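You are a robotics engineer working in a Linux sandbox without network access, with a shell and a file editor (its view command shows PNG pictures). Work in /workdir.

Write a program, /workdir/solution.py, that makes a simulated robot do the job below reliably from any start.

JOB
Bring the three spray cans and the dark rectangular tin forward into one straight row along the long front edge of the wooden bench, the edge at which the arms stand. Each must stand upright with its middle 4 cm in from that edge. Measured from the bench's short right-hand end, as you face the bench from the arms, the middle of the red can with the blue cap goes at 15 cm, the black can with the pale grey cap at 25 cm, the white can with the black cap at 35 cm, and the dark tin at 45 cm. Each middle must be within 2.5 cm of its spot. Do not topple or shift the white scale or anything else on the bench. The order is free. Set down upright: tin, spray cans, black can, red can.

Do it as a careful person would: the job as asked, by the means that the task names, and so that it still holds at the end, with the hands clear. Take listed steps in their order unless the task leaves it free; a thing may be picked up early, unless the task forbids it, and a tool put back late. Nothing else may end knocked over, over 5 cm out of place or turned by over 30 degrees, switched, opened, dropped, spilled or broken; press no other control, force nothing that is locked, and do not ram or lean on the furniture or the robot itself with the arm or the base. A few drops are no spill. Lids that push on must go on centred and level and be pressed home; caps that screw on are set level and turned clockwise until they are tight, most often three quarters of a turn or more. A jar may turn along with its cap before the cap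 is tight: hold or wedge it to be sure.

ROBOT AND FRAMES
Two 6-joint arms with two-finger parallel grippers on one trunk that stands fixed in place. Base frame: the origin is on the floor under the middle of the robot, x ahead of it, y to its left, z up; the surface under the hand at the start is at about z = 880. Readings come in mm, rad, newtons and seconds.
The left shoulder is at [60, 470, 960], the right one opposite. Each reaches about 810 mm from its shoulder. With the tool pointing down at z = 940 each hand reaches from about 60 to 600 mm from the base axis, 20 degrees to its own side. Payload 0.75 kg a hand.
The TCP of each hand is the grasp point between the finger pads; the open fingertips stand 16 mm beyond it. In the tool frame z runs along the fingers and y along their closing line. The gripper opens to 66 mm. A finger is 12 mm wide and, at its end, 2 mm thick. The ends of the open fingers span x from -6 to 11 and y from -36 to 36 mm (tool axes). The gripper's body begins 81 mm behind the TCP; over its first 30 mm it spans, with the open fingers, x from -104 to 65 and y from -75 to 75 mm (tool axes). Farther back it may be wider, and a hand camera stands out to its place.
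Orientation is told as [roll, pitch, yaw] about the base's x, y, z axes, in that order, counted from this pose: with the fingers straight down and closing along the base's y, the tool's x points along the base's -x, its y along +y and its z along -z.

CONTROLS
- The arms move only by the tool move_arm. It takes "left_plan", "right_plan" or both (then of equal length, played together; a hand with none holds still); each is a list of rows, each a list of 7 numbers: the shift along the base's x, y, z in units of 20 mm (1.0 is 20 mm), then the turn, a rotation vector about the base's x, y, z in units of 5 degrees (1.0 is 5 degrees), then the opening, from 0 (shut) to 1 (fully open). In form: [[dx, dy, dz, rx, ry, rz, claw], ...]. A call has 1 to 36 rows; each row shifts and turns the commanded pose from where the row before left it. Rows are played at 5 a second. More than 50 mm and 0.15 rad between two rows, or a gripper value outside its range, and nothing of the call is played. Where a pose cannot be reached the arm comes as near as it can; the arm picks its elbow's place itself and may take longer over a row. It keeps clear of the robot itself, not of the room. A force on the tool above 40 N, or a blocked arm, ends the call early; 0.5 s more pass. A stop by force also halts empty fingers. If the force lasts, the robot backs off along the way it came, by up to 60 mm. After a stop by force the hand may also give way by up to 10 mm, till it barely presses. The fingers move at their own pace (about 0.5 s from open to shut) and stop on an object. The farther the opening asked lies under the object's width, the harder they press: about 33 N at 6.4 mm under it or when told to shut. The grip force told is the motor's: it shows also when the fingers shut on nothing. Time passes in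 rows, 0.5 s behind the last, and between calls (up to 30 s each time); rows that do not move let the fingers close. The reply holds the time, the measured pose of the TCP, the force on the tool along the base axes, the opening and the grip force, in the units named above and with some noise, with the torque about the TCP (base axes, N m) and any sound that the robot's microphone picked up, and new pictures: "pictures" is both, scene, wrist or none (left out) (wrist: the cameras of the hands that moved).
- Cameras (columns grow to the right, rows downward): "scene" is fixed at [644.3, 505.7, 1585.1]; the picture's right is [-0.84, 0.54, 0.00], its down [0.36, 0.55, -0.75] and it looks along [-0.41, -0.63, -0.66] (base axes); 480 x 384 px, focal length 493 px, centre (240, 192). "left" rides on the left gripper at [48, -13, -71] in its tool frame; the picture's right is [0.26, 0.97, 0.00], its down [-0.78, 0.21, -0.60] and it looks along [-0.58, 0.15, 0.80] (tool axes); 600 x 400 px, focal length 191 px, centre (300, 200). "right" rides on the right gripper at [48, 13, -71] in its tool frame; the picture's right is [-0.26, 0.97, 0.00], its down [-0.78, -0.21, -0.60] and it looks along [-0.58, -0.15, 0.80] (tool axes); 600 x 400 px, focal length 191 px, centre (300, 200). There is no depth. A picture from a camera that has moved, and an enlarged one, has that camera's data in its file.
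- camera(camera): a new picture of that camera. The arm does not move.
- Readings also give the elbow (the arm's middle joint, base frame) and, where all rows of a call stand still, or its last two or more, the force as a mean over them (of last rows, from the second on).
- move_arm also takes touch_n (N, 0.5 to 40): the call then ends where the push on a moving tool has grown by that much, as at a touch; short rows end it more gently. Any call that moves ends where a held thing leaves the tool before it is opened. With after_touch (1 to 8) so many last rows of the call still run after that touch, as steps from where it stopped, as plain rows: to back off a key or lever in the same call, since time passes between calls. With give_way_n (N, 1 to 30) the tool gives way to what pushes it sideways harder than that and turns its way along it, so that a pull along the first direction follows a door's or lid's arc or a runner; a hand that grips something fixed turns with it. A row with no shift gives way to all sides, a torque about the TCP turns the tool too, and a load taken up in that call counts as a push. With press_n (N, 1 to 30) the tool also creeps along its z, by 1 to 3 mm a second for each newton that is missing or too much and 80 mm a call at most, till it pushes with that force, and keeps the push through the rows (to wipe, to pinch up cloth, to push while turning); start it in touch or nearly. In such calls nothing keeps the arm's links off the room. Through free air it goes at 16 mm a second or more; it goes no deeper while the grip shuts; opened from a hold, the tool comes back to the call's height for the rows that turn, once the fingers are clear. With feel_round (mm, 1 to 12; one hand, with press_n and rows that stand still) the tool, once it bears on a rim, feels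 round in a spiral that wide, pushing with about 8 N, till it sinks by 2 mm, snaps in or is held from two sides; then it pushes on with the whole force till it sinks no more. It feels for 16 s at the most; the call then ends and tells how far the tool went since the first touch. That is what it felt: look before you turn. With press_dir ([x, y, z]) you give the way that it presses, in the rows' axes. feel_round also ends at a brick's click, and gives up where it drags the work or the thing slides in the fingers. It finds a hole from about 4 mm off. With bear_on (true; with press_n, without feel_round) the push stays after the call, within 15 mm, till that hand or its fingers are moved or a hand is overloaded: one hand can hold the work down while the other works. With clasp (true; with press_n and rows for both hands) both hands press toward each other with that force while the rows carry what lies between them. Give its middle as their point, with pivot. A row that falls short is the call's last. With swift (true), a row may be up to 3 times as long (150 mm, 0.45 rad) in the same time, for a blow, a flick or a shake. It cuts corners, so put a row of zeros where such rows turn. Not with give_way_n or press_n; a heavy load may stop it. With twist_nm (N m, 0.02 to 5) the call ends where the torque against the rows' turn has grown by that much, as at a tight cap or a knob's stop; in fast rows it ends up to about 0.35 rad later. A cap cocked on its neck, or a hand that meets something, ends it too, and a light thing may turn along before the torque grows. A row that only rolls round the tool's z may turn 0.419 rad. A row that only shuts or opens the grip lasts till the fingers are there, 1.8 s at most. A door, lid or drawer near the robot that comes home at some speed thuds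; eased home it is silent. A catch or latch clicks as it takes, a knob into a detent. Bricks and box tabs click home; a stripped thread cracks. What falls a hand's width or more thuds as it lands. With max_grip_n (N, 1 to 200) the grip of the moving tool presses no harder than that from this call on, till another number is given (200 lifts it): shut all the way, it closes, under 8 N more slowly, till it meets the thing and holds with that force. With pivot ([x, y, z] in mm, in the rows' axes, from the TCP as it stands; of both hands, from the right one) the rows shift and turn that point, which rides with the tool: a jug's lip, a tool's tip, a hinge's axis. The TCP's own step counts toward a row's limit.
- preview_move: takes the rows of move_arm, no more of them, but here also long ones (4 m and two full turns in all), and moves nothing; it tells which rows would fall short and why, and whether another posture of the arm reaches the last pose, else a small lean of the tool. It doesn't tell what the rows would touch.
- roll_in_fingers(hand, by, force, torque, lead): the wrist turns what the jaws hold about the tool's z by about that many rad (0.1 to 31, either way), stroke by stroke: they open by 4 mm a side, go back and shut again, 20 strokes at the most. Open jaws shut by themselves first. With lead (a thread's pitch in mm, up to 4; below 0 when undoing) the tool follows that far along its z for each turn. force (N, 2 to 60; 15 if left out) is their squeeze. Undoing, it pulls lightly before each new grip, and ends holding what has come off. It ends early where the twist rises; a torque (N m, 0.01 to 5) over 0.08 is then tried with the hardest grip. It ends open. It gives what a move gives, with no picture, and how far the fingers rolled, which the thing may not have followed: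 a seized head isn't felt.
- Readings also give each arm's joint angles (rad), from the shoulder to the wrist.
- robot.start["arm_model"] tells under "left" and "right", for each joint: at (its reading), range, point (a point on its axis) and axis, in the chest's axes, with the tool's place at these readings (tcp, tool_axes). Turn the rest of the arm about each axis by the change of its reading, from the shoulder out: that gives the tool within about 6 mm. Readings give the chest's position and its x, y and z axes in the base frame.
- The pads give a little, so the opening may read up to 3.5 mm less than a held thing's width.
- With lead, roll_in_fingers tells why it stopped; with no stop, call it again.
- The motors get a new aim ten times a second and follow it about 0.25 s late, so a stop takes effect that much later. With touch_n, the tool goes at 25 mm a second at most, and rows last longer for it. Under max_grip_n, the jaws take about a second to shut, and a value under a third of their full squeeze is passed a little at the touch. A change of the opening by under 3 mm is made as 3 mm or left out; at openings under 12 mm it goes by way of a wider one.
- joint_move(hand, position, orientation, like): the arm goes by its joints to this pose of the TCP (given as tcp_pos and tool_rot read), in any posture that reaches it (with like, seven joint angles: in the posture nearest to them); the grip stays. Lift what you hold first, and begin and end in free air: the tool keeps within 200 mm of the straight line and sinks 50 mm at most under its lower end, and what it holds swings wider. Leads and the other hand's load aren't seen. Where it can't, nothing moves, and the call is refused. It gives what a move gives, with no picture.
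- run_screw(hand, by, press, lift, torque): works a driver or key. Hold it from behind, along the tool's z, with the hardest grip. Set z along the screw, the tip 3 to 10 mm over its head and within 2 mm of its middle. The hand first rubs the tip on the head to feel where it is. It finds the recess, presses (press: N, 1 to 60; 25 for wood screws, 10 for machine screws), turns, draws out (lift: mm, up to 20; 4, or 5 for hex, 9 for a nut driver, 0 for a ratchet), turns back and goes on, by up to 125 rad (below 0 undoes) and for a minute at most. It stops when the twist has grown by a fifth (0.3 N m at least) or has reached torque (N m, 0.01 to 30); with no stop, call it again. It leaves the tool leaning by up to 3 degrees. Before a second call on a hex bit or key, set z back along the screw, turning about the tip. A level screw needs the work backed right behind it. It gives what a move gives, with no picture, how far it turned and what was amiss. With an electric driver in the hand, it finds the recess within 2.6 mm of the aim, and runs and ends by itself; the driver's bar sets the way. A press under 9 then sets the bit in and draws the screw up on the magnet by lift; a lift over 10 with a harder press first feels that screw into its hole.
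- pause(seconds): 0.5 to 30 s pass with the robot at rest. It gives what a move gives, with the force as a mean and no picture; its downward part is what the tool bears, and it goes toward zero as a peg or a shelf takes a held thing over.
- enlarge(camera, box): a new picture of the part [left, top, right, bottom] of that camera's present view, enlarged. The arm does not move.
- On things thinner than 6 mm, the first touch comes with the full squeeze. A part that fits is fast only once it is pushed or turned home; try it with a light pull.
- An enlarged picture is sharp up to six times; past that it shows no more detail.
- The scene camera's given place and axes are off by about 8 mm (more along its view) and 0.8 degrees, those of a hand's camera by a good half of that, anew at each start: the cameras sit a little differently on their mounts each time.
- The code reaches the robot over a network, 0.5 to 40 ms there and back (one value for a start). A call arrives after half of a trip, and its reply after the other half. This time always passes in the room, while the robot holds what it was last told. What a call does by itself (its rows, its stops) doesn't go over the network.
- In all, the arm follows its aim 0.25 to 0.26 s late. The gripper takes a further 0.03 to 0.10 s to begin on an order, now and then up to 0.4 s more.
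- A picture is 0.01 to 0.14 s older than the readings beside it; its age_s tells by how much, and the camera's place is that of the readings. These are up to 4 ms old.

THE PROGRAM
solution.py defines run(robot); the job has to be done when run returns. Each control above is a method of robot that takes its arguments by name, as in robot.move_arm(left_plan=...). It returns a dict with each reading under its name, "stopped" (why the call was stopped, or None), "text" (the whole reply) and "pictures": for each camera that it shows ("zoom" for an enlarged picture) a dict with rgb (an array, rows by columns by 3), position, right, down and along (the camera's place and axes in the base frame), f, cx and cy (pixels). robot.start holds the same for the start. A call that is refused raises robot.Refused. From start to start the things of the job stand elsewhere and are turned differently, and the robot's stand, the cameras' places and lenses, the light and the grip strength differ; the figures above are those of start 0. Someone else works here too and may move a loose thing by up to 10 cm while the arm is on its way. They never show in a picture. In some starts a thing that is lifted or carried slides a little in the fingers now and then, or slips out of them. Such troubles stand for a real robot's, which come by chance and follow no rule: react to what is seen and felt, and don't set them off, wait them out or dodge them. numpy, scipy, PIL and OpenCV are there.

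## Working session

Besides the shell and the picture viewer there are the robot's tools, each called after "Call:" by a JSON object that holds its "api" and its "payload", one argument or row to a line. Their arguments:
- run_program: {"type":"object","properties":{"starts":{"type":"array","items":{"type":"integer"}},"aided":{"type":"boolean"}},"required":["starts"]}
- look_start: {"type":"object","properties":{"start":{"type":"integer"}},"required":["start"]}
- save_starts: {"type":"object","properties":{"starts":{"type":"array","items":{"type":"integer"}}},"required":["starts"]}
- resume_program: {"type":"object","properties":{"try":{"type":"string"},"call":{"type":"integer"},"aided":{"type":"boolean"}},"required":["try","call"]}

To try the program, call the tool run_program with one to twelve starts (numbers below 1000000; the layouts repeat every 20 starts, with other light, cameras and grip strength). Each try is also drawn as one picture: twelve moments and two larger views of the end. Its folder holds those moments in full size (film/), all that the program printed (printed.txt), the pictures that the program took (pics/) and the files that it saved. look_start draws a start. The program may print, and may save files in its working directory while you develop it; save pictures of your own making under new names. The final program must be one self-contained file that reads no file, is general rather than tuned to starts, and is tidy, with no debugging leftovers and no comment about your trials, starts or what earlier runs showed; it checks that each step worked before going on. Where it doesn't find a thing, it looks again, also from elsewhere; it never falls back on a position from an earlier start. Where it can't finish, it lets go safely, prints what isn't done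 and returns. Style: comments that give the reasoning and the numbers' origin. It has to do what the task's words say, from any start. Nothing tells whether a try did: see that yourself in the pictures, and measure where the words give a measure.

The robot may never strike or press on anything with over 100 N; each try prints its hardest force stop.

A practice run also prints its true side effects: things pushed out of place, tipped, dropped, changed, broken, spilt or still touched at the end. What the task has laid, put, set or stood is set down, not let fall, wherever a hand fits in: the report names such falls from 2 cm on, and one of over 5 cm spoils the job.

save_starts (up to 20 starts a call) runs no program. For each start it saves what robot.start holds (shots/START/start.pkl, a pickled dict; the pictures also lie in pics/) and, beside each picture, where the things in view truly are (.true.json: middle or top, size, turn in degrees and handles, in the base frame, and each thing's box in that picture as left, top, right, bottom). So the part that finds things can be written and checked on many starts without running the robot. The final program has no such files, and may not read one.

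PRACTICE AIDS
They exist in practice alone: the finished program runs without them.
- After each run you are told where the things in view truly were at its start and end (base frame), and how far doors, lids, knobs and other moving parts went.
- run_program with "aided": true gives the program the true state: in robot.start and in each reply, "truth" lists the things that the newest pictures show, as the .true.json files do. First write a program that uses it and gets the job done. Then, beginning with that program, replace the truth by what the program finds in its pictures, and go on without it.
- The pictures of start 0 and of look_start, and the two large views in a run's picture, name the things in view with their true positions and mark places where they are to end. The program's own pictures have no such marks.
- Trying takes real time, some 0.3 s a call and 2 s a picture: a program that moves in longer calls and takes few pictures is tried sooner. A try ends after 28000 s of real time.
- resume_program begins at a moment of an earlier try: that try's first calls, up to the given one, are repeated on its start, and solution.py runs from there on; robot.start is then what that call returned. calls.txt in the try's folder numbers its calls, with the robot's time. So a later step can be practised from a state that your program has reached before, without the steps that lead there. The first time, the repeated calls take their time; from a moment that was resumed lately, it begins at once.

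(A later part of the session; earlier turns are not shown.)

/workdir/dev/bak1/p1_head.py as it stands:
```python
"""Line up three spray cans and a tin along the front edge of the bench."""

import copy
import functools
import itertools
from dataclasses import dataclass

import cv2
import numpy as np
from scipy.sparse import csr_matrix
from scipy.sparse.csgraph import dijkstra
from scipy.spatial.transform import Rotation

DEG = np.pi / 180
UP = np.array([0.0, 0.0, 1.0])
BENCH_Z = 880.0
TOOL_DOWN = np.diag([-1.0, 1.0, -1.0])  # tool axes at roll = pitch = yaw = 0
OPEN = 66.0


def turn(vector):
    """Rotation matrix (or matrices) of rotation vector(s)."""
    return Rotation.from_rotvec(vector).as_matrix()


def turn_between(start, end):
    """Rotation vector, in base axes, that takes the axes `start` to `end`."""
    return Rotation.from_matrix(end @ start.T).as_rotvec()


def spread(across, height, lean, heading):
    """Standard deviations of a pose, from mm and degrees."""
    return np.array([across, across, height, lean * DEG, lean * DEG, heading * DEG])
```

```bash
cd /workdir/dev; cat p1_head.py p2_shapes.py p3_vision.py
```

```text
"""Line up three spray cans and a tin along the front edge of the bench."""

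import contextlib
import copy
import functools
import itertools
from dataclasses import dataclass

import cv2
import numpy as np
from scipy.linalg import block_diag
from scipy.sparse import csr_matrix
from scipy.sparse.csgraph import dijkstra
from scipy.spatial.transform import Rotation

DEG = np.pi / 180
UP = np.array([0.0, 0.0, 1.0])
BENCH_Z = 880.0
TOOL_DOWN = np.diag([-1.0, 1.0, -1.0])  # tool axes at roll = pitch = yaw = 0
OPEN = 66.0


def turn(vector):
    """Rotation matrix (or matrices) of rotation vector(s)."""
    return Rotation.from_rotvec(vector).as_matrix()


def turn_between(start, end):
    """Rotation vector, in base axes, that takes the axes `start` to `end`."""
    return Rotation.from_matrix(end @ start.T).as_rotvec()


def spread(across, height, lean, heading):
    """The doubt in a pose, from standard deviations in mm and degrees.

    Each column is one independent way in which the pose may be off: a shift over a turn.
    """
    return np.diag([across, across, height, lean * DEG, lean * DEG, heading * DEG])


# ---------------------------------------------------------------------------
# Shapes. Every body is a few convex parts, each of one material.
# ---------------------------------------------------------------------------

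WOOD, PALE, DARK, BLUE, RED, METAL = range(6)


def lathe(profile):
    """Points of a solid of revolution, from (radius, height) pairs."""
    angles = np.linspace(0, 2 * np.pi, 40, endpoint=False)
    return np.array([(r * np.cos(a), r * np.sin(a), z) for r, z in profile for a in angles])


def can_parts(radius, height, cap, label):
    """Foot ring, label, metal shoulder and cap; the measures come from enlarged pictures."""
    foot, shoulder, neck = 0.16 * height, height - 65.5, height - 55.5
    rounding = 0.21 * radius
    top = [(radius - 4.1 - rounding * (1 - np.cos(a)), height - rounding * (1 - np.sin(a)))
           for a in np.linspace(0, np.pi / 2, 4)]
    return [(cap, lathe([(radius, 0), (radius, foot)])),
            (label, lathe([(radius, z) for z in np.linspace(foot, shoulder, 4)])),
            (METAL, lathe([(radius, shoulder), (radius, shoulder + 6), (radius - 3.2, neck)])),
            (cap, lathe([(radius - 3.2, neck)] + top))]


def scale_parts():
    """The housing with its plate, and the blue button that tells the front from the back."""
    plate = [(x, y, 41.0) for x in np.linspace(-41, 91, 5) for y in np.linspace(-85, 85, 5)]
    housing = np.vstack([rounded_box(200, 190, 38, 10) - 2 * UP, plate])
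    return [(PALE, housing), (BLUE, lathe([(9.5, 36), (9.5, 42)]) + (-75, -60, 0))]


def rounded_box(length, width, height, rounding):
    """Points of a box with rounded edges that stands on z = 0."""
    quarter = np.linspace(0, np.pi / 2, 4)
    ball = rounding * np.array([(np.cos(a) * np.cos(b), np.sin(a) * np.cos(b), np.sin(b))
                                for a in quarter for b in quarter])
    corner = ball + np.array([length, width, height]) / 2 - rounding
    signs = itertools.product((-1, 1), repeat=3)
    return np.vstack([corner * s for s in signs]) + UP * height / 2


# Cuts through a finger in the tool frame, as (least x, most x, thickness, z): the wedge at the
# tip, fitted to the hand cameras' pictures, and the bow behind it, drawn generously.
FINGER_WEDGE = [(-1.1, 8.5, 1.5, 16.0), (-9.3, 19.5, 16.4, -30.0)]
FINGER_BOW = [(-9, 20, 14, -30), (-12, 25, 42, -36), (-13, 31, 50, -50), (-12, 31, 50, -68)]


def finger_parts(opening, cuts):
    return [(DARK, np.array([(x, side * (opening / 2 + y), z) for x0, x1, thickness, z in cuts
                             for x in (x0, x1) for y in (0, thickness)])) for side in (-1, 1)]


class Frame:
    """A pose under estimation (origin p, axes R) and the belief it started from."""

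    def __init__(self, p, R, doubt):
        self.put(p, R, doubt)

    def put(self, p, R, doubt):
        self.p, self.R = np.array(p, float), np.array(R, float)
        self.believe(doubt)

    def believe(self, doubt):
        """Take the present pose as the prior, with this doubt (see `spread`)."""
        self.p0, self.R0, self.doubt = self.p.copy(), self.R.copy(), doubt

    @property
    def precision(self):
        return np.linalg.inv(self.doubt @ self.doubt.T)

    def nudge(self, step):
        self.p, self.R = self.p + step[:3], turn(step[3:]) @ self.R

    def drift(self):
        return np.r_[self.p - self.p0, turn_between(self.R0, self.R)]

    def to_base(self, points):
        return np.asarray(points, float) @ self.R.T + self.p

    def to_local(self, points):
        return (np.asarray(points, float) - self.p) @ self.R

    @property
    def yaw(self):
        return np.arctan2(self.R[1, 0], self.R[0, 0])

    @property
    def lean(self):
        return np.arccos(np.clip(self.R[2, 2], -1, 1))


class Body(Frame):
    """A thing with a shape; its origin is the middle of its foot."""

    def __init__(self, name, parts, size, symmetry=0.0, layer=2):
        super().__init__(UP * BENCH_Z, np.eye(3), None)
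        self.name, self.parts, self.size = name, parts, np.array(size, float)
        self.symmetry = symmetry  # the turn after which it looks the same; 0 if it is round
        self.layer = layer  # higher layers hide lower ones
        self.known = False

    @property
    def middle(self):
        return self.to_base(UP * self.size[2] / 2)

    def shows_edge(self, points, eye):
        """Which points of the outline seen from `eye` can be expected to show as an edge."""
        return np.ones(len(points), bool)

    def share(self, points, found):
        """How much of the outline was found."""
        return found.mean()

    def distance(self, points):
        """From points in the base frame to the body, taken as a plain cylinder or box."""
        x, y, z = np.moveaxis(self.to_local(points), -1, 0)
        length, width, height = self.size / 2
        out = [np.abs(x) - length, np.abs(y) - width] if self.symmetry else [np.hypot(x, y) - width]
        out = np.array(out + [np.abs(z - height) - height])
        return np.linalg.norm(np.maximum(out, 0), axis=0) + np.minimum(out.max(axis=0), 0)


class Bench(Body):
    """The top, with its origin at the front right corner, x inward and y along the front edge."""

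    def __init__(self):
        top = np.array([(x, y, 0.0) for x in range(0, 401, 20) for y in range(0, 1001, 20)])
        super().__init__("bench", [(WOOD, top)], (400, 1000, 0), layer=0)

    def shows_edge(self, points, eye):
        x, y, _ = self.to_local(points).T
        return ((x < 0.01) & (y < 800)) | ((y < 0.01) & (x < 340))

    def share(self, points, found):
        """The spots are measured from both edges, so the worse one counts."""
        front = self.to_local(points)[:, 0] < 0.01
        return min(found[edge].sum() / (edge.sum() + 2.0) for edge in (front, ~front))


class Can(Body):
    def __init__(self, name, diameter, height, cap, label):
        super().__init__(name, can_parts(diameter / 2, height, cap, label), (diameter, diameter, height))

    def shows_edge(self, points, eye):
        """Seen from more than 71 degrees above, the glossy side below the cap mirrors the wood."""
        points, eye = self.to_local(points), self.to_local(eye)
        steep = eye[2] - points[:, 2] > np.tan(71 * DEG) * np.hypot(*eye[:2])
        return ~steep | (points[:, 2] > self.size[2] - 60)


class Tin(Body):
    def __init__(self):
        super().__init__("tin", [(DARK, rounded_box(70, 50, 115, 7.5))], (70, 50, 115), np.pi)

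    def shows_edge(self, points, eye):
        """A side seen at less than about 20 degrees mirrors the wood and has no edge against it."""
        points, eye = self.to_local(points), self.to_local(eye)
        sight = (eye - points) / np.linalg.norm(eye - points, axis=1)[:, None]
        on_side = np.abs(points[:, :2]) > self.size[:2] / 2 - 7.5
        grazing = np.abs(np.sign(points[:, :2]) * sight[:, :2] - 0.19) < 0.17
        return ~np.any(on_side & grazing, axis=1) | (points[:, 2] > self.size[2] - 7.5)


class Fingertips(Body):
    """The wedges of the open fingers, in the tool frame."""

    def __init__(self):
        super().__init__("fingertips", finger_parts(OPEN, FINGER_WEDGE), (0, 0, 0))
        self.p, self.known = np.zeros(3), True

    def shows_edge(self, points, eye):
        return points[:, 2] > -22


def make_bodies():
    things = [Can("red can", 40, 170, BLUE, RED), Can("black can", 52, 180, PALE, DARK),
              Can("white can", 56, 190, DARK, PALE), Tin()]
    scale = Body("scale", scale_parts(), (200, 190, 41), 2 * np.pi, layer=1)
    return Bench(), scale, things


# ---------------------------------------------------------------------------
# Vision. Outlines of the shapes are laid on the pictures' edges; the cameras'
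# own errors are unknowns of the same fit.
# ---------------------------------------------------------------------------

WOOD_RGB = np.array([230.0, 207.0, 157.0])  # the bench top in neutral light


def ramp(value, low, high):
    return np.clip((value - low) / (high - low), 0, 1)


def material_maps(rgb):
    """How well each pixel suits each material, after balancing the light on the wood."""
    image = cv2.GaussianBlur(rgb.astype(np.float32), (0, 0), 0.7)
    r, g, b = cv2.split(image)
    woody = (r > 0.97 * g) & (r < 1.3 * g) & (b < 0.88 * g) & (b > 0.55 * g) & (r < 253) & (g > 90)
    if woody.mean() > 0.02:
        # The brighter half of the wood is the bench top; shelves and sides are darker.
        top = image[woody & (g >= np.median(g[woody]))]
        gain = WOOD_RGB / np.median(top, axis=0)
        gain = np.clip(gain / gain[1], 0.88, 1.14) * np.clip(1.04 * gain[1], 0.9, 1.6)
        r, g, b = cv2.split(image * gain.astype(np.float32))
    level = np.maximum(np.maximum(r, g), b)
    yellow = ((r + g) / 2 - b) / (level + 10)
    redness, blueness = (r - g) / (level + 10), (b - r) / (level + 10)
    maps = np.empty((6,) + level.shape, np.float32)
    maps[RED] = ramp(redness, 0.2, 0.35)
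    maps[BLUE] = ramp(blueness, 0.2, 0.35)
    plain = (1 - maps[RED]) * (1 - maps[BLUE])
    maps[WOOD] = ramp(yellow, 0.11, 0.18) * ramp(level, 115, 165) * plain
    maps[PALE] = ramp(yellow, 0.21, 0.14) * ramp(level, 85, 120) * plain
    maps[DARK] = ramp(level, 130, 90) * plain
    maps[METAL] = 0.5
    return maps


def hull_of(pixels):
    return cv2.convexHull(pixels.astype(np.float32), returnPoints=False)[:, 0]


def camera_axes(picture):
    return np.array([picture["right"], picture["down"], picture["along"]], float)


class View:
    """One picture, taken by a camera that is fixed to `carrier`."""

    def __init__(self, picture, carrier, place, axes, screens=()):
        self.rgb = picture["rgb"].astype(np.float32)
        self.size = np.array(self.rgb.shape[1::-1])
        self.f = picture["f"]
        self.centre = np.array([picture["cx"], picture["cy"]]) - 0.5  # pixel middles count from 0
        self.carrier, self.place, self.axes = carrier, place, axes
        self.maps = material_maps(picture["rgb"])
        self.soft_maps = np.array([cv2.GaussianBlur(m, (0, 0), 2.0) for m in self.maps])
        self.blind = np.zeros(self.rgb.shape[:2], np.uint8)
        for points in screens:
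            self.paint(self.blind, points, 1)
        self.blind = cv2.dilate(self.blind, np.ones((5, 5), np.uint8)) > 0

    @property
    def eye(self):
        return self.carrier.to_base(self.place)

    @property
    def R(self):
        """Rows: the picture's right, down and along in base axes."""
        return self.axes @ self.carrier.R.T

    def project(self, points):
        q = (points - self.eye) @ self.R.T
        return self.centre + self.f * q[..., :2] / np.maximum(q[..., 2:], 1.0), q[..., 2]

    def contains(self, pixels, border=2):
        return np.all((pixels >= border) & (pixels <= self.size - 1 - border), axis=-1)

    def lookup(self, image, pixels, layer=None):
        u = np.clip(pixels + 0.5, 0, self.size - 1).astype(int)
        return image[u[..., 1], u[..., 0]] if layer is None else image[layer, u[..., 1], u[..., 0]]

    def silhouette(self, points):
        """Corners of a convex part's outline, in space and in the picture; None if out of view."""
        pixels, depth = self.project(points)
        points, pixels = points[depth > 8], pixels[depth > 8]
        if len(points) < 3 or np.any(pixels.max(0) < -60) or np.any(pixels.min(0) > self.size + 60):
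            return None
        corners = hull_of(pixels)
        return (points[corners], pixels[corners]) if len(corners) > 2 else None

    def paint(self, image, points, value):
        found = self.silhouette(points)
        if found:
            cv2.fillConvexPoly(image, np.round(found[1]).astype(np.int32), value)

    def rank(self, body):
        """Painter's order: upright things hide those that stand farther from the camera."""
        return body.layer * 1e4 - np.linalg.norm((body.middle - self.eye)[:2])

    def cover(self, body, bodies):
        """Pixels in which something stands before `body`."""
        image = np.zeros(self.blind.shape, np.uint8)
        for other in bodies:
            if other.known and self.rank(other) > self.rank(body):
                for _, points in other.parts:
                    self.paint(image, other.to_base(points), 1)
        return self.blind | (cv2.dilate(image, np.ones((3, 3), np.uint8)) > 0)


class Outline:
    """Evenly spaced points on the edges that a body shows to a view."""

    def __init__(self, view, body, step_px=4.0):
        # The parts are stacked, so those nearer to the camera's level hide the others.
        level = body.to_local(view.eye)[2]
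        rows, nearer = [np.zeros((0, 6))], []
        for material, shape in sorted(body.parts, key=lambda part: abs(part[1][:, 2].mean() - level)):
            found = view.silhouette(body.to_base(shape))
            if found is None:
                continue
            corners, pixels = found
            sides = np.roll(corners, -1, axis=0) - corners
            flat = np.roll(pixels, -1, axis=0) - pixels
            normals = flat[:, ::-1] * (1, -1) / (np.linalg.norm(flat, axis=1)[:, None] + 1e-9)
            if material != METAL:  # it mirrors its surroundings, so its own edges mislead
                # Points lie `step_px` pixels apart, but no closer than half as many mm.
                lengths = np.minimum(np.linalg.norm(flat, axis=1), 2 * np.linalg.norm(sides, axis=1))
                ends = np.r_[0, np.cumsum(lengths / step_px + 1e-9)]
                at = np.arange(0.5, ends[-1])
                k = np.searchsorted(ends, at) - 1
                points = corners[k] + sides[k] * ((at - ends[k]) / np.diff(ends)[k])[:, None]
                u, free = view.project(points)[0], body.shows_edge(points, view.eye)
                for n, offset in nearer:
                    free &= (u @ n.T - offset).max(axis=1) > 1.0
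                rows.append(np.c_[points, normals[k], np.full(len(k), material)][free])
            nearer.append((normals, np.sum(normals * pixels, axis=1)))
        self.view, self.rows = view, np.vstack(rows)

    points = property(lambda self: self.rows[:, :3])
    normals = property(lambda self: self.rows[:, 3:5])
    materials = property(lambda self: self.rows[:, 5].astype(int))

    def visible(self, cover):
        u = self.view.project(self.points)[0]
        free = self.view.contains(u, 3) & ~self.view.lookup(cover, u)
        self.rows = self.rows[free & ~self.view.lookup(cover, u + 2 * self.normals)]
        return self

    def probes(self, gap_px):
        """Points in space just inside and just outside the outline, stacked as (2, n, 3)."""
        view = self.view
        mm_per_px = view.project(self.points)[1] / view.f
        gap = np.clip(gap_px * mm_per_px, 3.0, 9.0)
        outward = (self.normals @ view.R[:2]) * gap[:, None]
        return np.array([self.points - outward, self.points + outward])

    def edges(self, reach):
        """Offset of the most fitting picture edge along each normal, and its merit (0 to 1)."""
        view, n = self.view, self.normals
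        t = np.arange(-reach - 3, reach + 4.0)
        line = view.project(self.points)[0][:, None] + t[:, None] * n[:, None]
        sideways = 1.2 * n[:, None, ::-1] * (1, -1)
        colour = sum(cv2.remap(view.rgb, (line + s * sideways).astype(np.float32), None,
                               cv2.INTER_LINEAR, borderMode=cv2.BORDER_REPLICATE) for s in (-1, 0, 1)) / 3
        slope = np.linalg.norm(colour[:, 2:] - colour[:, :-2], axis=2)
        before, here, after = slope[:, 1:-3], slope[:, 2:-2], slope[:, 3:-1]
        level = colour.max(axis=2) + 40
        contrast = here / level[:, 3:-3]
        suits = view.lookup(view.maps, line, self.materials[:, None])
        # A dark side that is seen steeply mirrors the wood and turns brown, but stays the darker.
        darker = ramp(level[:, :-6] / level[:, 6:], 0.85, 0.7) * (self.materials == DARK)[:, None]
        inside = np.maximum(np.maximum(suits[:, :-6], suits[:, 1:-5]), darker)
        outside = np.minimum(suits[:, 5:-1], suits[:, 6:])
        merit = ramp(contrast, 0.04, 0.2) * (0.1 + 0.9 * inside) * (1 - 0.55 * outside)
        merit *= (here >= before) & (here > after)
        liking = merit * (1 + np.minimum(contrast, 0.6)) * np.exp(-0.5 * (t[3:-3] / (reach + 0.5)) ** 2)
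        pick = np.arange(len(n)), liking.argmax(axis=1)
        bend = np.minimum(before[pick] - 2 * here[pick] + after[pick], -1e-6)
        fraction = np.clip(0.5 * (before[pick] - after[pick]) / bend, -0.5, 0.5)
        return t[3:-3][pick[1]] + fraction, merit[pick]


def colour_score(view, probes, materials, cover):
    """For probes shaped (..., 2, n, 3): the material should be found inside and not outside."""
    u, depth = view.project(probes)
    counted = np.all(view.contains(u) & (depth > 8) & ~view.lookup(cover, u), axis=-2)
    suits = view.lookup(view.soft_maps, u, materials)
    inside, outside = suits[..., 0, :], suits[..., 1, :]
    return np.sum((inside - 0.6 * outside - 0.3) * counted, axis=-1)


def align(frame, views, bodies, shown, rng):
    """Random search for `frame` (a body, or a view's carrier) within its doubt, by colours alone."""
    sets = []
    for view, body in itertools.product(views, shown):
        outline = Outline(view, body, 9.0)
        outline.rows = outline.rows[view.contains(view.project(outline.points)[0], -30)]
        if len(outline.rows):
            # What hides a body moves with it when the camera turns, so that is cut out first.
            cover = view.cover(body, bodies)
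            if frame is not body:
                u = view.project(outline.points)[0]
                outline.rows = outline.rows[~view.lookup(cover & ~view.blind, u)]
                cover = view.blind
            sets.append((view, outline.probes(4.0), outline.materials, cover, frame is body))
    best, width = np.zeros(6), frame.doubt.T * 1.2
    for count in (1200, 400, 300, 200):
        steps = best + rng.standard_normal((count, len(width))) @ width * (np.arange(count) > 0)[:, None]
        turns, drift = turn(steps[:, 3:]), steps + frame.drift()
        score = -0.25 * np.sum(drift @ frame.precision * drift, axis=1)
        for view, probes, materials, cover, own in sets:
            arm = probes.reshape(-1, 3) - frame.p
            moved = arm @ turns.transpose(0, 2, 1) + steps[:, None, :3] if own else (arm - steps[:, None, :3]) @ turns
            score += colour_score(view, (moved + frame.p).reshape((count,) + probes.shape), materials, cover)
        best, width = steps[score.argmax()], width * 0.45
    frame.nudge(best)


def fit(views, bodies, shown, frames, reaches=(8, 6, 4, 3, 2, 2)):
    """Gauss-Newton: move `frames` until the outlines of the `shown` bodies lie on picture edges."""
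    column = {id(frame): 6 * k for k, frame in enumerate(frames)}
    prior = block_diag(*[frame.precision for frame in frames])
    for reach in reaches:
        slopes, gaps, merits, noise = [], [], [], []
        for view, body in itertools.product(views, shown):
            outline = Outline(view, body)
            if len(outline.rows) < 4 or len(outline.visible(view.cover(body, bodies)).rows) < 4:
                continue
            gap, merit = outline.edges(reach)
            (u, depth), n = view.project(outline.points), outline.normals
            along = -np.sum(n * (u - view.centre), axis=1)
            shift = np.c_[view.f * n, along] @ view.R / depth[:, None]  # px outward per mm
            slope = np.zeros((len(gap), len(prior)))
            for frame, sign in ((body, 1), (view.carrier, -1)):
                if id(frame) in column:
                    k = column[id(frame)]
                    slope[:, k:k + 6] = sign * np.c_[shift, np.cross(outline.points - frame.p, shift)]
            slopes.append(slope), gaps.append(gap), merits.append(merit)
            # About a pixel of picture error and 0.5 mm of shape error, doubled as neighbours err alike.
            noise.append(2 * np.hypot(0.8, 0.5 * np.linalg.norm(shift, axis=1)))
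        if not slopes:
            return
        slope, gap, merit, noise = map(np.concatenate, (slopes, gaps, merits, noise))
        drift = np.concatenate([frame.drift() for frame in frames])
        step = np.zeros(len(prior))
        for tolerance in (reach, 0.6 * reach, 0.35 * reach):
            weight = merit / noise ** 2 / (1 + ((gap - slope @ step) / max(tolerance, 1.0)) ** 2) ** 2
            weighted = slope.T * weight
            step = np.linalg.solve(weighted @ slope + prior, weighted @ gap - prior @ drift)
        for k, frame in enumerate(frames):
            frame.nudge(step[6 * k:6 * k + 6])


def evidence(view, body, bodies):
    """(share of the visible outline that lies on fitting edges, number of visible outline points)."""
    outline = Outline(view, body)
    if not len(outline.rows) or not len(outline.visible(view.cover(body, bodies)).rows):
        return 0.0, 0
    gap, merit = outline.edges(3)
    slack = 1.2 + 0.5 * view.f / view.project(outline.points)[1]
    return body.share(outline.points, (np.abs(gap) < slack) & (merit > 0.35)), len(gap)


def support(views, body, bodies):
    """How well the best view bears out a body's pose, 0 to 1; a short outline may fit by chance."""
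    return max(share * count / (count + 12.0) for share, count in (evidence(v, body, bodies) for v in views))


def candidates(view, body, seeds, reach):
    """Poses near the `seeds` (p, R) at which the body's colours show, the likeliest first."""
    steps = np.linspace(-reach, reach, 9)
    shifts = np.array([(x, y, 0.0) for x in steps for y in steps])
    kept, found = (body.p, body.R), []
    for body.p, body.R in seeds:
        outline = Outline(view, body, 9.0)
        if len(outline.rows) > 5:
            probes = outline.probes(4.0) + shifts[:, None, None]
            score = colour_score(view, probes, outline.materials, view.blind)
            found.append((score.max() / np.sqrt(len(outline.rows)), body.p + shifts[score.argmax()], body.R))
    body.p, body.R = kept
    return sorted(found, key=lambda c: -c[0])
```

```bash
cd /workdir/dev; cat p4_map.py p5_arm.py
```

```text
# ---------------------------------------------------------------------------
# The layout: what stands where.
# ---------------------------------------------------------------------------

# The job's spots: mm from the bench's right-hand end, and in from its front edge.
SPOTS = {"red can": 150.0, "black can": 250.0, "white can": 350.0, "tin": 450.0}
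INSET = 40.0

FIXED = spread(0.3, 0.1, 0.02, 0.05)  # the bench and the scale, once they are measured
STANDING = spread(3.0, 0.3, 0.1, 2.0)  # a thing that was seen before and not touched since
FOUND = spread(12.0, 0.3, 0.1, 12.0)  # a thing that was only just found, or set down
UNBOUND = spread(100.0, 0.3, 0.1, 30.0)  # no say of its own in where the base frame lies

# Support (the share of an outline that the pictures bear out) that it takes to accept a new pose,
# to keep an old one, and under which a place in plain view counts as empty.
CONVINCING, SUFFICIENT, EMPTY = 0.58, 0.45, 0.25


def play_in_fingers(held, hand, slide, swing):
    """The doubt in a held thing's pose: it can only slide between the pads and swing about them."""
    def about_pads(axis):
        return np.r_[np.cross(axis, held.p - hand.p), axis]

    down, closing = held.R[:, 2], hand.R[:, 1]
    ways = [np.r_[0.7 * axis, 0, 0, 0] for axis in np.eye(3)] + [0.5 * DEG * about_pads(a) for a in np.eye(3)]
    ways += [np.r_[slide * down, 0, 0, 0], np.r_[slide / 3 * np.cross(down, closing), 0, 0, 0],
             swing * DEG * about_pads(closing)]
    return np.transpose(ways)


class Layout:
    """Where the bench and the things on it are believed to be."""

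    def __init__(self):
        self.bench, self.scale, self.things = make_bodies()
        self.loose = self.things + [self.scale]
        self.bodies = self.loose + [self.bench]
        self.rng = np.random.default_rng(0)

    def known(self):
        return [body for body in self.bodies if body.known]

    def spot(self, thing):
        return self.bench.to_base((INSET, SPOTS[thing.name], 0))

    def miss(self, thing):
        """How far a thing's middle is from its spot; endless unless it is known to stand upright."""
        if not thing.known or thing.lean > 20 * DEG:
            return np.inf
        return np.linalg.norm((thing.middle - self.spot(thing))[:2])

    def seeds(self, view, body):
        """Poses, 40 mm apart, wherever the body may be within the arms' reach."""
        if body is self.bench:
            return [(np.array([x, y, BENCH_Z]), turn(UP * yaw * DEG)) for x in range(180, 461, 40)
                    for y in range(-560, -119, 40) for yaw in (-12, -6, 0, 6, 12)]
        places = np.array([(x, y, BENCH_Z) for x in range(230, 751, 40) for y in range(-540, 621, 40)])
        if self.bench.known:
            inward, along, _ = self.bench.to_local(places).T
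            places = places[(inward > -15) & (inward < 420) & (along > -15)]
        yaws = np.arange(0, body.symmetry, 30 * DEG) if body.symmetry else [0.0]
        seeds = [(p, R) for R in turn(np.outer(yaws, UP)) for p in places]
        # Only those are worth trying at which the top part's colour shows within 30 mm.
        material, points = body.parts[-1]
        u, depth = view.project(np.array([p + R @ points.mean(0) for p, R in seeds]))
        absent = (view.maps[material] < 0.6) | view.blind
        distance = cv2.distanceTransform(absent.astype(np.uint8), cv2.DIST_L2, 3)
        good = (depth > 40) & view.contains(u, -20) & (view.lookup(distance, u) * depth / view.f < 30)
        return list(itertools.compress(seeds, good))

    def search(self, body, views, to_beat=CONVINCING):
        """Look for a body everywhere. True if it was found; else its pose is left as it was."""
        best, found = (body.p, body.R, body.doubt), False
        for view in views:
            tried = []
            for _, p, R in candidates(view, body, self.seeds(view, body), 20.0):
                if len(tried) == 5:
                    break
                if any(np.linalg.norm(p - q) < 30 and abs(turn_between(R, Q)[2]) < 20 * DEG for q, Q in tried):
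                    continue
                tried.append((p, R))
                body.put(p, R, FOUND)
                align(body, [view], self.bodies, [body], self.rng)
                fit(views, self.bodies, [body], [body], (6, 4, 3, 2))
                worth = support(views, body, self.bodies)
                if worth > to_beat and not self.overlaps(body):
                    best, found, to_beat = (body.p, body.R, FOUND), True, worth
        body.put(*best)
        body.known |= found
        return found

    def overlaps(self, body):
        return body is not self.bench and any(
            other.known and other is not body and other.distance(body.middle) < 0.2 * body.size[1]
            for other in self.things)

    def locate(self, view, held=None):
        """Find the true pose of a hand from what its camera shows of the bodies at rest."""
        marks = [body for body in self.known() if body is not held]
        align(view.carrier, [view], self.bodies, marks, self.rng)
        fit([view], self.bodies, marks, [view.carrier], (8, 6, 4))

    def follow(self, held, views):
        """Find a held thing. It counts as slid only if that suits the pictures clearly better."""
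        hand, start, tries = views[0].carrier, (held.p, held.R), []
        for slide, swing, handicap in ((1.0, 0.5, 0.0), (12.0, 1.5, 0.12), (12.0, 7.0, 0.2)):
            held.p, held.R = start
            held.believe(play_in_fingers(held, hand, slide, swing))
            align(held, views, self.bodies, [held], self.rng)
            fit(views, self.bodies, [held], [held])
            tries.append((support(views, held, self.bodies) - handicap, held.p, held.R))
        best = max(tries, key=lambda found: found[0])
        held.p, held.R = start if best is tries[0] else best[1:]
        return best[0] >= SUFFICIENT - 0.1

    def refine(self, views, held=None):
        bodies = [body for body in self.known() if body is not held]
        fit(views, self.bodies, bodies, bodies + [view.carrier for view in views])

    def update(self, views, checked, held=None):
        """Refine the layout and look for those of `checked` that have gone; returns the ones seen."""
        self.refine(views, held)
        for body in checked:
            worth = support(views, body, self.bodies) if body.known else 0.0
            shares = [share for share, count in (evidence(v, body, self.bodies) for v in views) if count >= 30]
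            if worth < SUFFICIENT and (shares or not body.known):
                if self.search(body, views, max(CONVINCING, worth + 0.2)):
                    self.refine(views, held)
                elif body.known and max(shares) < EMPTY:
                    body.known = False
        for body in self.known():
            body.believe(STANDING if body in self.things else FIXED)
        return {body for body in checked if body.known and support(views, body, self.bodies) >= SUFFICIENT}

# ---------------------------------------------------------------------------
# The arms. Poses here are true ones; the cameras tell how the readings err.
# ---------------------------------------------------------------------------

class Setback(Exception):
    """A step did not work out; the job looks again and makes a new plan."""


def tool_axes(azimuth, tilt):
    """Fingers closing level, and leaning by `tilt` from straight down toward `azimuth`."""
    return turn(np.multiply.outer(azimuth, UP)) @ turn([0, -tilt, 0]) @ TOOL_DOWN


def box_points(low, high, spacing):
    axes = [np.linspace(a, b, int(np.ceil((b - a) / spacing)) + 1) for a, b in zip(low, high)]
    return np.array(list(itertools.product(*axes)))


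BALL = np.array([v for v in itertools.product((-1, 0, 1), repeat=3) if any(v)], float)
BALL /= np.linalg.norm(BALL, axis=1)[:, None]
GRIPPER_BODY = ((-104, -75, -135), (65, 75, -81))  # corners in the tool frame, from the robot's data

TRAVEL_Z = 1135.0  # the open hand clears the tallest can (top at 1070) by 45 mm


class Arm:
    def __init__(self, robot, side):
        self.robot, self.side, start = robot, side, robot.start
        model = start["arm_model"][side]
        chest = Frame(start["chest position"], np.transpose(start["chest axes"]), None)
        self.shoulder, elbow, wrist = chest.to_base(np.array(model["point"])[[1, 3, 5]])
        self.upper_arm = np.linalg.norm(elbow - self.shoulder)
        self.forearm = np.linalg.norm(wrist - elbow)
        self.hand_length = np.linalg.norm(chest.to_base(model["tcp"]) - wrist)
        self.most_bend = model["range"][5][1]
        self.note(start)
        self.aim = self.read
        self.grip = 1.0
        # true place = reading + shift; true axes = read axes turned by twist, in the tool frame
        self.shift, self.twist = np.zeros(3), np.eye(3)
        self.doubt = spread(6.0, 5.0, 2.5, 2.5)
        picture = start["pictures"][side]
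        self.camera_place = (picture["position"] - self.read[0]) @ self.read[1]
        self.camera_axes = camera_axes(picture) @ self.read[1]

    def note(self, reply):
        axes = Rotation.from_euler("xyz", reply[self.side + "_tool_rot"]).as_matrix() @ TOOL_DOWN
        self.read = (np.array(reply[self.side + "_tcp_pos"], float), axes)
        self.opening = reply[self.side + "_gripper_width"]
        self.elbow = np.array(reply[self.side + "_elbow"], float)

    @property
    def p(self):
        return self.read[0] + self.shift

    @property
    def R(self):
        return self.read[1] @ self.twist

    def to_base(self, points):
        return np.asarray(points, float) @ self.R.T + self.p

    # -- seeing --

    def calibrate_camera(self, pictures, rng):
        """The camera sits some mm off its told place; the open fingertips in its pictures show how."""
        tool, tips = Frame(np.zeros(3), np.eye(3), spread(3.5, 3.5, 0.3, 0.3)), Fingertips()
        views = [View(picture, tool, self.camera_place, self.camera_axes) for picture in pictures]
        align(tool, views, [tips], [tips], rng)
        fit(views, [tips], [tips], [tool])
        self.camera_place, self.camera_axes = views[0].eye, views[0].R

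    def finger_screens(self):
        parts = finger_parts(self.opening, FINGER_WEDGE) + finger_parts(self.opening, FINGER_BOW)
        return [self.to_base(points) for _, points in parts]

    def screens(self):
        """Rough convex shapes of the whole arm, for what it hides from other cameras."""
        wrist = self.to_base((0, 0, -self.hand_length))
        links = [(self.to_base((0, 0, -120)), wrist), (wrist, self.elbow), (self.elbow, self.shoulder)]
        return ([np.vstack([end + 50 * BALL for end in link]) for link in links]
                + [self.to_base(box_points(*GRIPPER_BODY, 200))] + self.finger_screens())

    def view(self, picture, other_arm):
        hand = Frame(self.p, self.R, self.doubt)
        return View(picture, hand, self.camera_place, self.camera_axes,
                    self.finger_screens() + other_arm.screens())

    def learn(self, hand):
        """Keep the readings' error as seen; another posture changes it by about 3 mm and 1 degree."""
        self.shift, self.twist = hand.p - self.read[0], self.read[1].T @ hand.R
        self.doubt = spread(4.0, 3.0, 1.5, 1.5)

    # -- reach --

    def slack(self, p, R):
        """How far poses are inside the arm's range, in mm of reach (a degree of a joint counts 4)."""
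        line = p - self.hand_length * R[..., 2] - self.shoulder
        out, reach = np.hypot(line[..., 0], line[..., 1]), np.linalg.norm(line, axis=-1)
        cosine = (self.forearm ** 2 + reach ** 2 - self.upper_arm ** 2) / (2 * self.forearm * reach)
        rise = np.arctan2(line[..., 2], out) - np.arccos(np.clip(cosine, -1, 1))
        bearing = np.arctan2(line[..., 1], line[..., 0])
        forearm = np.stack([np.cos(rise) * np.cos(bearing), np.cos(rise) * np.sin(bearing), np.sin(rise)], -1)
        bend = np.arccos(np.clip(np.sum(forearm * R[..., 2], axis=-1), -1, 1))
        roll = np.abs(np.arctan2(-R[..., 0, 1], R[..., 1, 1]) - bearing)
        angles = np.minimum(np.minimum(self.most_bend - bend, bend - 12 * DEG), 150 * DEG - roll)
        return np.minimum(np.minimum(self.upper_arm + self.forearm - reach, out - 60), 4 * angles / DEG)

    def eased(self, p, R):
        """The pose, with the tool leant away from the shoulder by as little as brings it within reach."""
        axis = np.cross(p - self.shoulder, UP)
        leant = turn(np.outer(np.arange(0, 49, 3) * DEG, axis / np.linalg.norm(axis))) @ R
        return p, leant[np.minimum(self.slack(p, leant), 15).argmax()]

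    # -- moving --

    def play(self, rows, **options):
        """Send rows. After a stop or a shortfall the robot's aim is where the arm has got to."""
        reply = self.robot.move_arm(**{self.side + "_plan": rows}, pictures="none", **options)
        self.note(reply)
        if reply["stopped"] or "out of reach" in reply["text"]:
            self.aim = self.read
            raise Setback(f"the {self.side} arm stopped: {reply['stopped'] or 'out of reach'}")

    def move(self, poses, speed=200.0, onward=False):
        """Pass through true poses (p, R) at up to `speed` mm/s, easing in and out.

        The joints' friction leaves the tool up to 5 mm behind its aim. `onward` keeps the present
        lead of the aim over the tool, which is right where the motion goes on as before.
        """
        lead, turned = np.zeros(3), np.eye(3)
        if onward:
            lead, turned = self.aim[0] - self.read[0], self.aim[1] @ self.read[1].T
        aims = [self.aim] + [(p - self.shift + lead, turned @ R @ self.twist.T) for p, R in poses]
        legs = np.array([np.r_[b[0] - a[0], turn_between(a[1], b[1])] for a, b in zip(aims, aims[1:])])
        # A row lasts 0.2 s and may turn by 0.15 rad; a turn counts as if the tool were 330 mm long.
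        lengths = np.maximum(np.linalg.norm(legs[:, :3], axis=1), 330 * np.linalg.norm(legs[:, 3:], axis=1))
        ends = np.r_[0, np.cumsum(lengths + 1e-6)]
        count = int(np.ceil(ends[-1] / (0.2 * speed))) + 2
        pace = np.minimum(1.0, np.minimum(np.arange(count) + 1, count - np.arange(count)) / 3)
        rows = []
        for at in np.cumsum(pace) / pace.sum() * ends[-1]:
            k = min(np.searchsorted(ends, at) - 1, len(legs) - 1)
            step = legs[k] * (at - ends[k]) / (ends[k + 1] - ends[k])
            p, R = aims[k][0] + step[:3], turn(step[3:]) @ aims[k][1]
            rows.append([*(p - self.aim[0]) / 20, *turn_between(self.aim[1], R) / (5 * DEG), self.grip])
            self.aim = (p, R)
        for first in range(0, len(rows), 36):
            self.play(np.array(rows[first:first + 36]).tolist())

    def settle(self, p, R, within, tries=4):
        """Push the aim on against the friction until the tool is `within` mm of a pose."""
        for _ in range(tries):
            if np.linalg.norm(p - self.p) < within and np.linalg.norm(turn_between(self.R, R)) < 1.5 * DEG:
                break
            self.move([(p, R)], 60.0, onward=True)

    def travel(self, p, azimuth, tilt):
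        """Rise over everything and go across to a pose, or to the travelling height above it."""
        now = np.array([np.arctan2(-self.R[0, 1], self.R[1, 1]), np.arccos(-self.R[2, 2])])
        start, end = (np.r_[q[:2], max(q[2], TRAVEL_Z)] for q in (self.p, p))
        poses = [self.eased(start, self.R)]
        for share in np.linspace(0, 1, 7)[1:]:
            angles = now + share * (np.array([azimuth, tilt]) - now)
            poses.append(self.eased(start + share * (end - start), tool_axes(*angles)))
        self.move(poses)

    def withdraw(self, distance):
        """Draw the fingers straight back."""
        self.move([(self.p - distance * self.R[:, 2], self.R)], 70.0)

    def touch_down(self):
        """Creep down until what is held bears on the bench; 1.6 s are enough for 25 mm."""
        self.play([[0.0] * 6 + [self.grip]] * 8, press_n=4, press_dir=[0, 0, -1])
        self.aim = self.read

    def set_grip(self, grip):
        self.grip = grip
        self.play([[0.0] * 6 + [grip]] * 3)
```

```bash
cd /workdir/dev; cat p6_plan.py
```

```text
# ---------------------------------------------------------------------------
# Planning: which thing next, with which hand, from which side, along which way.
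# ---------------------------------------------------------------------------

GRIP_DEPTH = 25.0  # TCP below a thing's top: the fingertips stay on the 55 mm cap
PAD_X = 4.0  # the pads' middle lies this far along the tool's x from the TCP
FAR, NEAR = 100.0, 58.0  # back along the fingers, for the two looks; at NEAR the tips clear the top
LIFT = 20.0  # a thing is carried this low so that, should it slip, it only drops onto its foot

LEAST_GAP, AMPLE_GAP = 5.0, 32.0  # between the hand and other things; it errs by about 4 mm

AZIMUTHS = np.arange(-165, 166, 15) * DEG
TILTS = {25 * DEG: 0.0, 12 * DEG: 1.0, 36 * DEG: 0.7, 48 * DEG: 2.0}  # with their cost


def hand_points():
    """Points on the open hand's lower side in the tool frame, close enough that no can fits between."""
    points = [box_points(GRIPPER_BODY[0], (65, 75, -81), 28), box_points((28, -35, -81), (68, 35, -58), 24),
              box_points((-40, -40, -230), (40, 40, -150), 80)]
    for x0, x1, thickness, z in FINGER_WEDGE + [(-5, 14, 9, -7), (-12, 25, 42, -40), (-13, 31, 42, -65)]:
        points.append([(x, side * (OPEN / 2 + y), z) for x in (x0, x1) for side in (-1, 1)
                       for y in np.linspace(0, thickness, 2 + (thickness > 20))])
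    return np.vstack(points)


HAND_POINTS = hand_points()


def grip_place(foot, thing, R):
    """The TCP of a hand with axes R that holds `thing`, standing at `foot`, by its top."""
    return foot + UP * (thing.size[2] - GRIP_DEPTH) - PAD_X * R[..., 0]


def fixtures(bench):
    """The board at the back of the bench and the sockets that stand out from it."""
    boxes = []
    for foot, size in (((470, 500, 0), (80, 1000, 215)), ((385, 700, 90), (100, 270, 100))):
        boxes.append(Body("fixture", [], size, np.pi))
        boxes[-1].put(bench.to_base(foot), bench.R, None)
    return boxes


def crowding(gap, least, ample):
    """Cost of a gap: nothing if ample, rising as it narrows, endless under `least`."""
    return np.where(gap < least, np.inf, 10 * ramp(gap, ample, least) ** 2)


def cheapest_trail(toll, first, last):
    """Dijkstra over a grid of tolls: (cost, cells from first to last)."""
    index = np.arange(toll.size).reshape(toll.shape)
    rows, columns = toll.shape
    sources, targets, weights = [], [], []
    for di, dj in ((0, 1), (1, 0), (1, 1), (1, -1), (1, 2), (2, 1), (1, -2), (2, -1)):
        a = np.s_[:rows - di, max(0, -dj):columns - max(0, dj)]
        b = np.s_[di:, max(0, dj):columns - max(0, -dj)]
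        weight = np.hypot(di, dj) * (toll[a] + toll[b]) / 2
        free = np.isfinite(weight)
        sources.extend(index[a][free])
        targets.extend(index[b][free])
        weights.extend(weight[free])
    graph = csr_matrix((weights, (sources, targets)), shape=(toll.size, toll.size))
    costs, before = dijkstra(graph, False, index[first], return_predecessors=True)
    trail = [index[last]]
    while before[trail[-1]] >= 0:
        trail.append(before[trail[-1]])
    return costs[index[last]], [np.unravel_index(k, toll.shape) for k in trail[::-1]]


def route(bench, thing, goal, obstacles):
    """The roomiest short way for a thing's foot over the bench: (cost, corner points or None)."""
    cells = box_points((10, 10, 0), (400, 860, 0), 10.0).reshape(40, 86, 3)
    places = bench.to_base(cells)
    radius = np.hypot(*thing.size[:2]) / 2 - 3 if thing.symmetry else thing.size[0] / 2
    gap = np.min([other.distance(places + UP * 20) for other in obstacles], axis=0) - radius
    # Away from the edges too, so that the thing can be set down anywhere on the way.
    toll = 1 + 40 * ramp(gap, 35, 0) ** 3 + 6 * ramp(cells[..., :2].min(axis=-1), 45, 10) ** 2
    first, last = (np.unravel_index(np.linalg.norm(places - q, axis=-1).argmin(), toll.shape)
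                   for q in (thing.p, goal))
    toll[gap < min(gap[first], 4.0)] = np.inf  # no closer to anything than it stands now
    cost, trail = cheapest_trail(toll, first, last)
    if gap[last] < 8 or not np.isfinite(cost):
        return np.inf, None
    way = np.array([thing.p] + [places[cell] for cell in trail[2:-2]] + [goal])
    corners = cv2.approxPolyDP(way[:, None, :2].astype(np.float32), 4.0, False)[:, 0]
    if len(corners) < 2:
        corners = way[[0, -1], :2]
    return cost / 30, np.c_[corners, np.full(len(corners), BENCH_Z)]


def distances_along(way):
    return np.r_[0, np.cumsum(np.linalg.norm(np.diff(way, axis=0), axis=1) + 1e-6)]


def resample(way, count):
    ends = distances_along(way)
    return np.array([np.interp(np.linspace(0, ends[-1], count), ends, axis) for axis in way.T]).T


@dataclass
class Plan:
    cost: float
    thing: Body = None
    arm: Arm = None
    tilt: float = 0.0
    pick: float = 0.0  # the hand's azimuth at the start and at the end of the way
    place: float = 0.0
    way: np.ndarray = None


def plan_transfer(bench, arms, thing, goal, others):
    """The cheapest plan that brings one thing to `goal` past the `others`."""
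    obstacles = others + fixtures(bench)
    way_cost, way = route(bench, thing, goal, obstacles)
    best = Plan(np.inf)
    if way is None:
        return best
    stations = resample(way, 9)
    azimuths, pick_cost, place_cost = AZIMUTHS, np.zeros(len(AZIMUTHS)), np.zeros(len(AZIMUTHS))
    if thing.symmetry:
        # The fingers only span the tin's narrow way; it looks tidiest lengthwise to the edge.
        azimuths = AZIMUTHS + (thing.yaw + 7.5 * DEG) % (15 * DEG) - 7.5 * DEG
        pick_cost = np.where(np.abs(np.sin(azimuths - thing.yaw)) < DEG, 0.0, np.inf)
        place_cost = 4 * np.abs(np.cos(azimuths - bench.yaw))
    picks, places = np.indices((len(azimuths),) * 2)
    turning = np.round(np.linspace(picks, places, len(stations), axis=-1)).astype(int)
    for tilt, tilt_cost in TILTS.items():
        # At every station the hand must fit, and be free to draw back along its fingers.
        R = tool_axes(azimuths, tilt)
        tcp = np.array([[grip_place(foot, thing, R) - back * R[..., 2] for foot in stations]
                        for back in (0, FAR / 3, FAR)])
        points = tcp[..., None, :] + HAND_POINTS @ R.transpose(0, 2, 1)
        gap = np.full(points.shape[:-1], np.inf)
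        for other in obstacles:
            near = np.abs(other.to_local(points) - UP * other.size[2] / 2) < other.size / 2 + AMPLE_GAP
            near = near.all(axis=-1)
            gap[near] = np.minimum(gap[near], other.distance(points[near]))
        for arm in arms:
            station_cost = (crowding(gap.min(axis=(0, 3)), LEAST_GAP, AMPLE_GAP)
                            + crowding(arm.slack(tcp, R).min(axis=0), 12, 50) / 2)
            bearing = np.arctan2(*(thing.p - arm.shoulder)[1::-1])
            cost = (station_cost[np.arange(len(stations)), turning].max(axis=-1) + way_cost + tilt_cost
                    + (pick_cost + 0.5 * (azimuths - bearing) ** 2)[picks] + place_cost[places]
                    + 0.8 * np.abs(azimuths[places] - azimuths[picks]))
            i, j = np.unravel_index(cost.argmin(), cost.shape)
            if cost[i, j] < best.cost:
                best = Plan(cost[i, j], thing, arm, tilt, azimuths[i], azimuths[j], way)
    return best


def plan_next(layout, arms, waiting):
    """The first transfer of the best order in which to place the `waiting` things."""
    @functools.cache
    def transfer(thing, placed):
        others = [copy.copy(other) for other in layout.loose if other.known and other is not thing]
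        for other in others:
            if other.name in placed:
                other.put(layout.spot(other), layout.bench.R @ turn(UP * np.pi / 2), None)
        return plan_transfer(layout.bench, arms, thing, layout.spot(thing), others)

    def total(order):
        costs = [transfer(thing, frozenset(t.name for t in order[:k])).cost for k, thing in enumerate(order)]
        return costs[0] + np.minimum(costs[1:], 1000).sum()

    return transfer(min(itertools.permutations(waiting), key=total)[0], frozenset())
```

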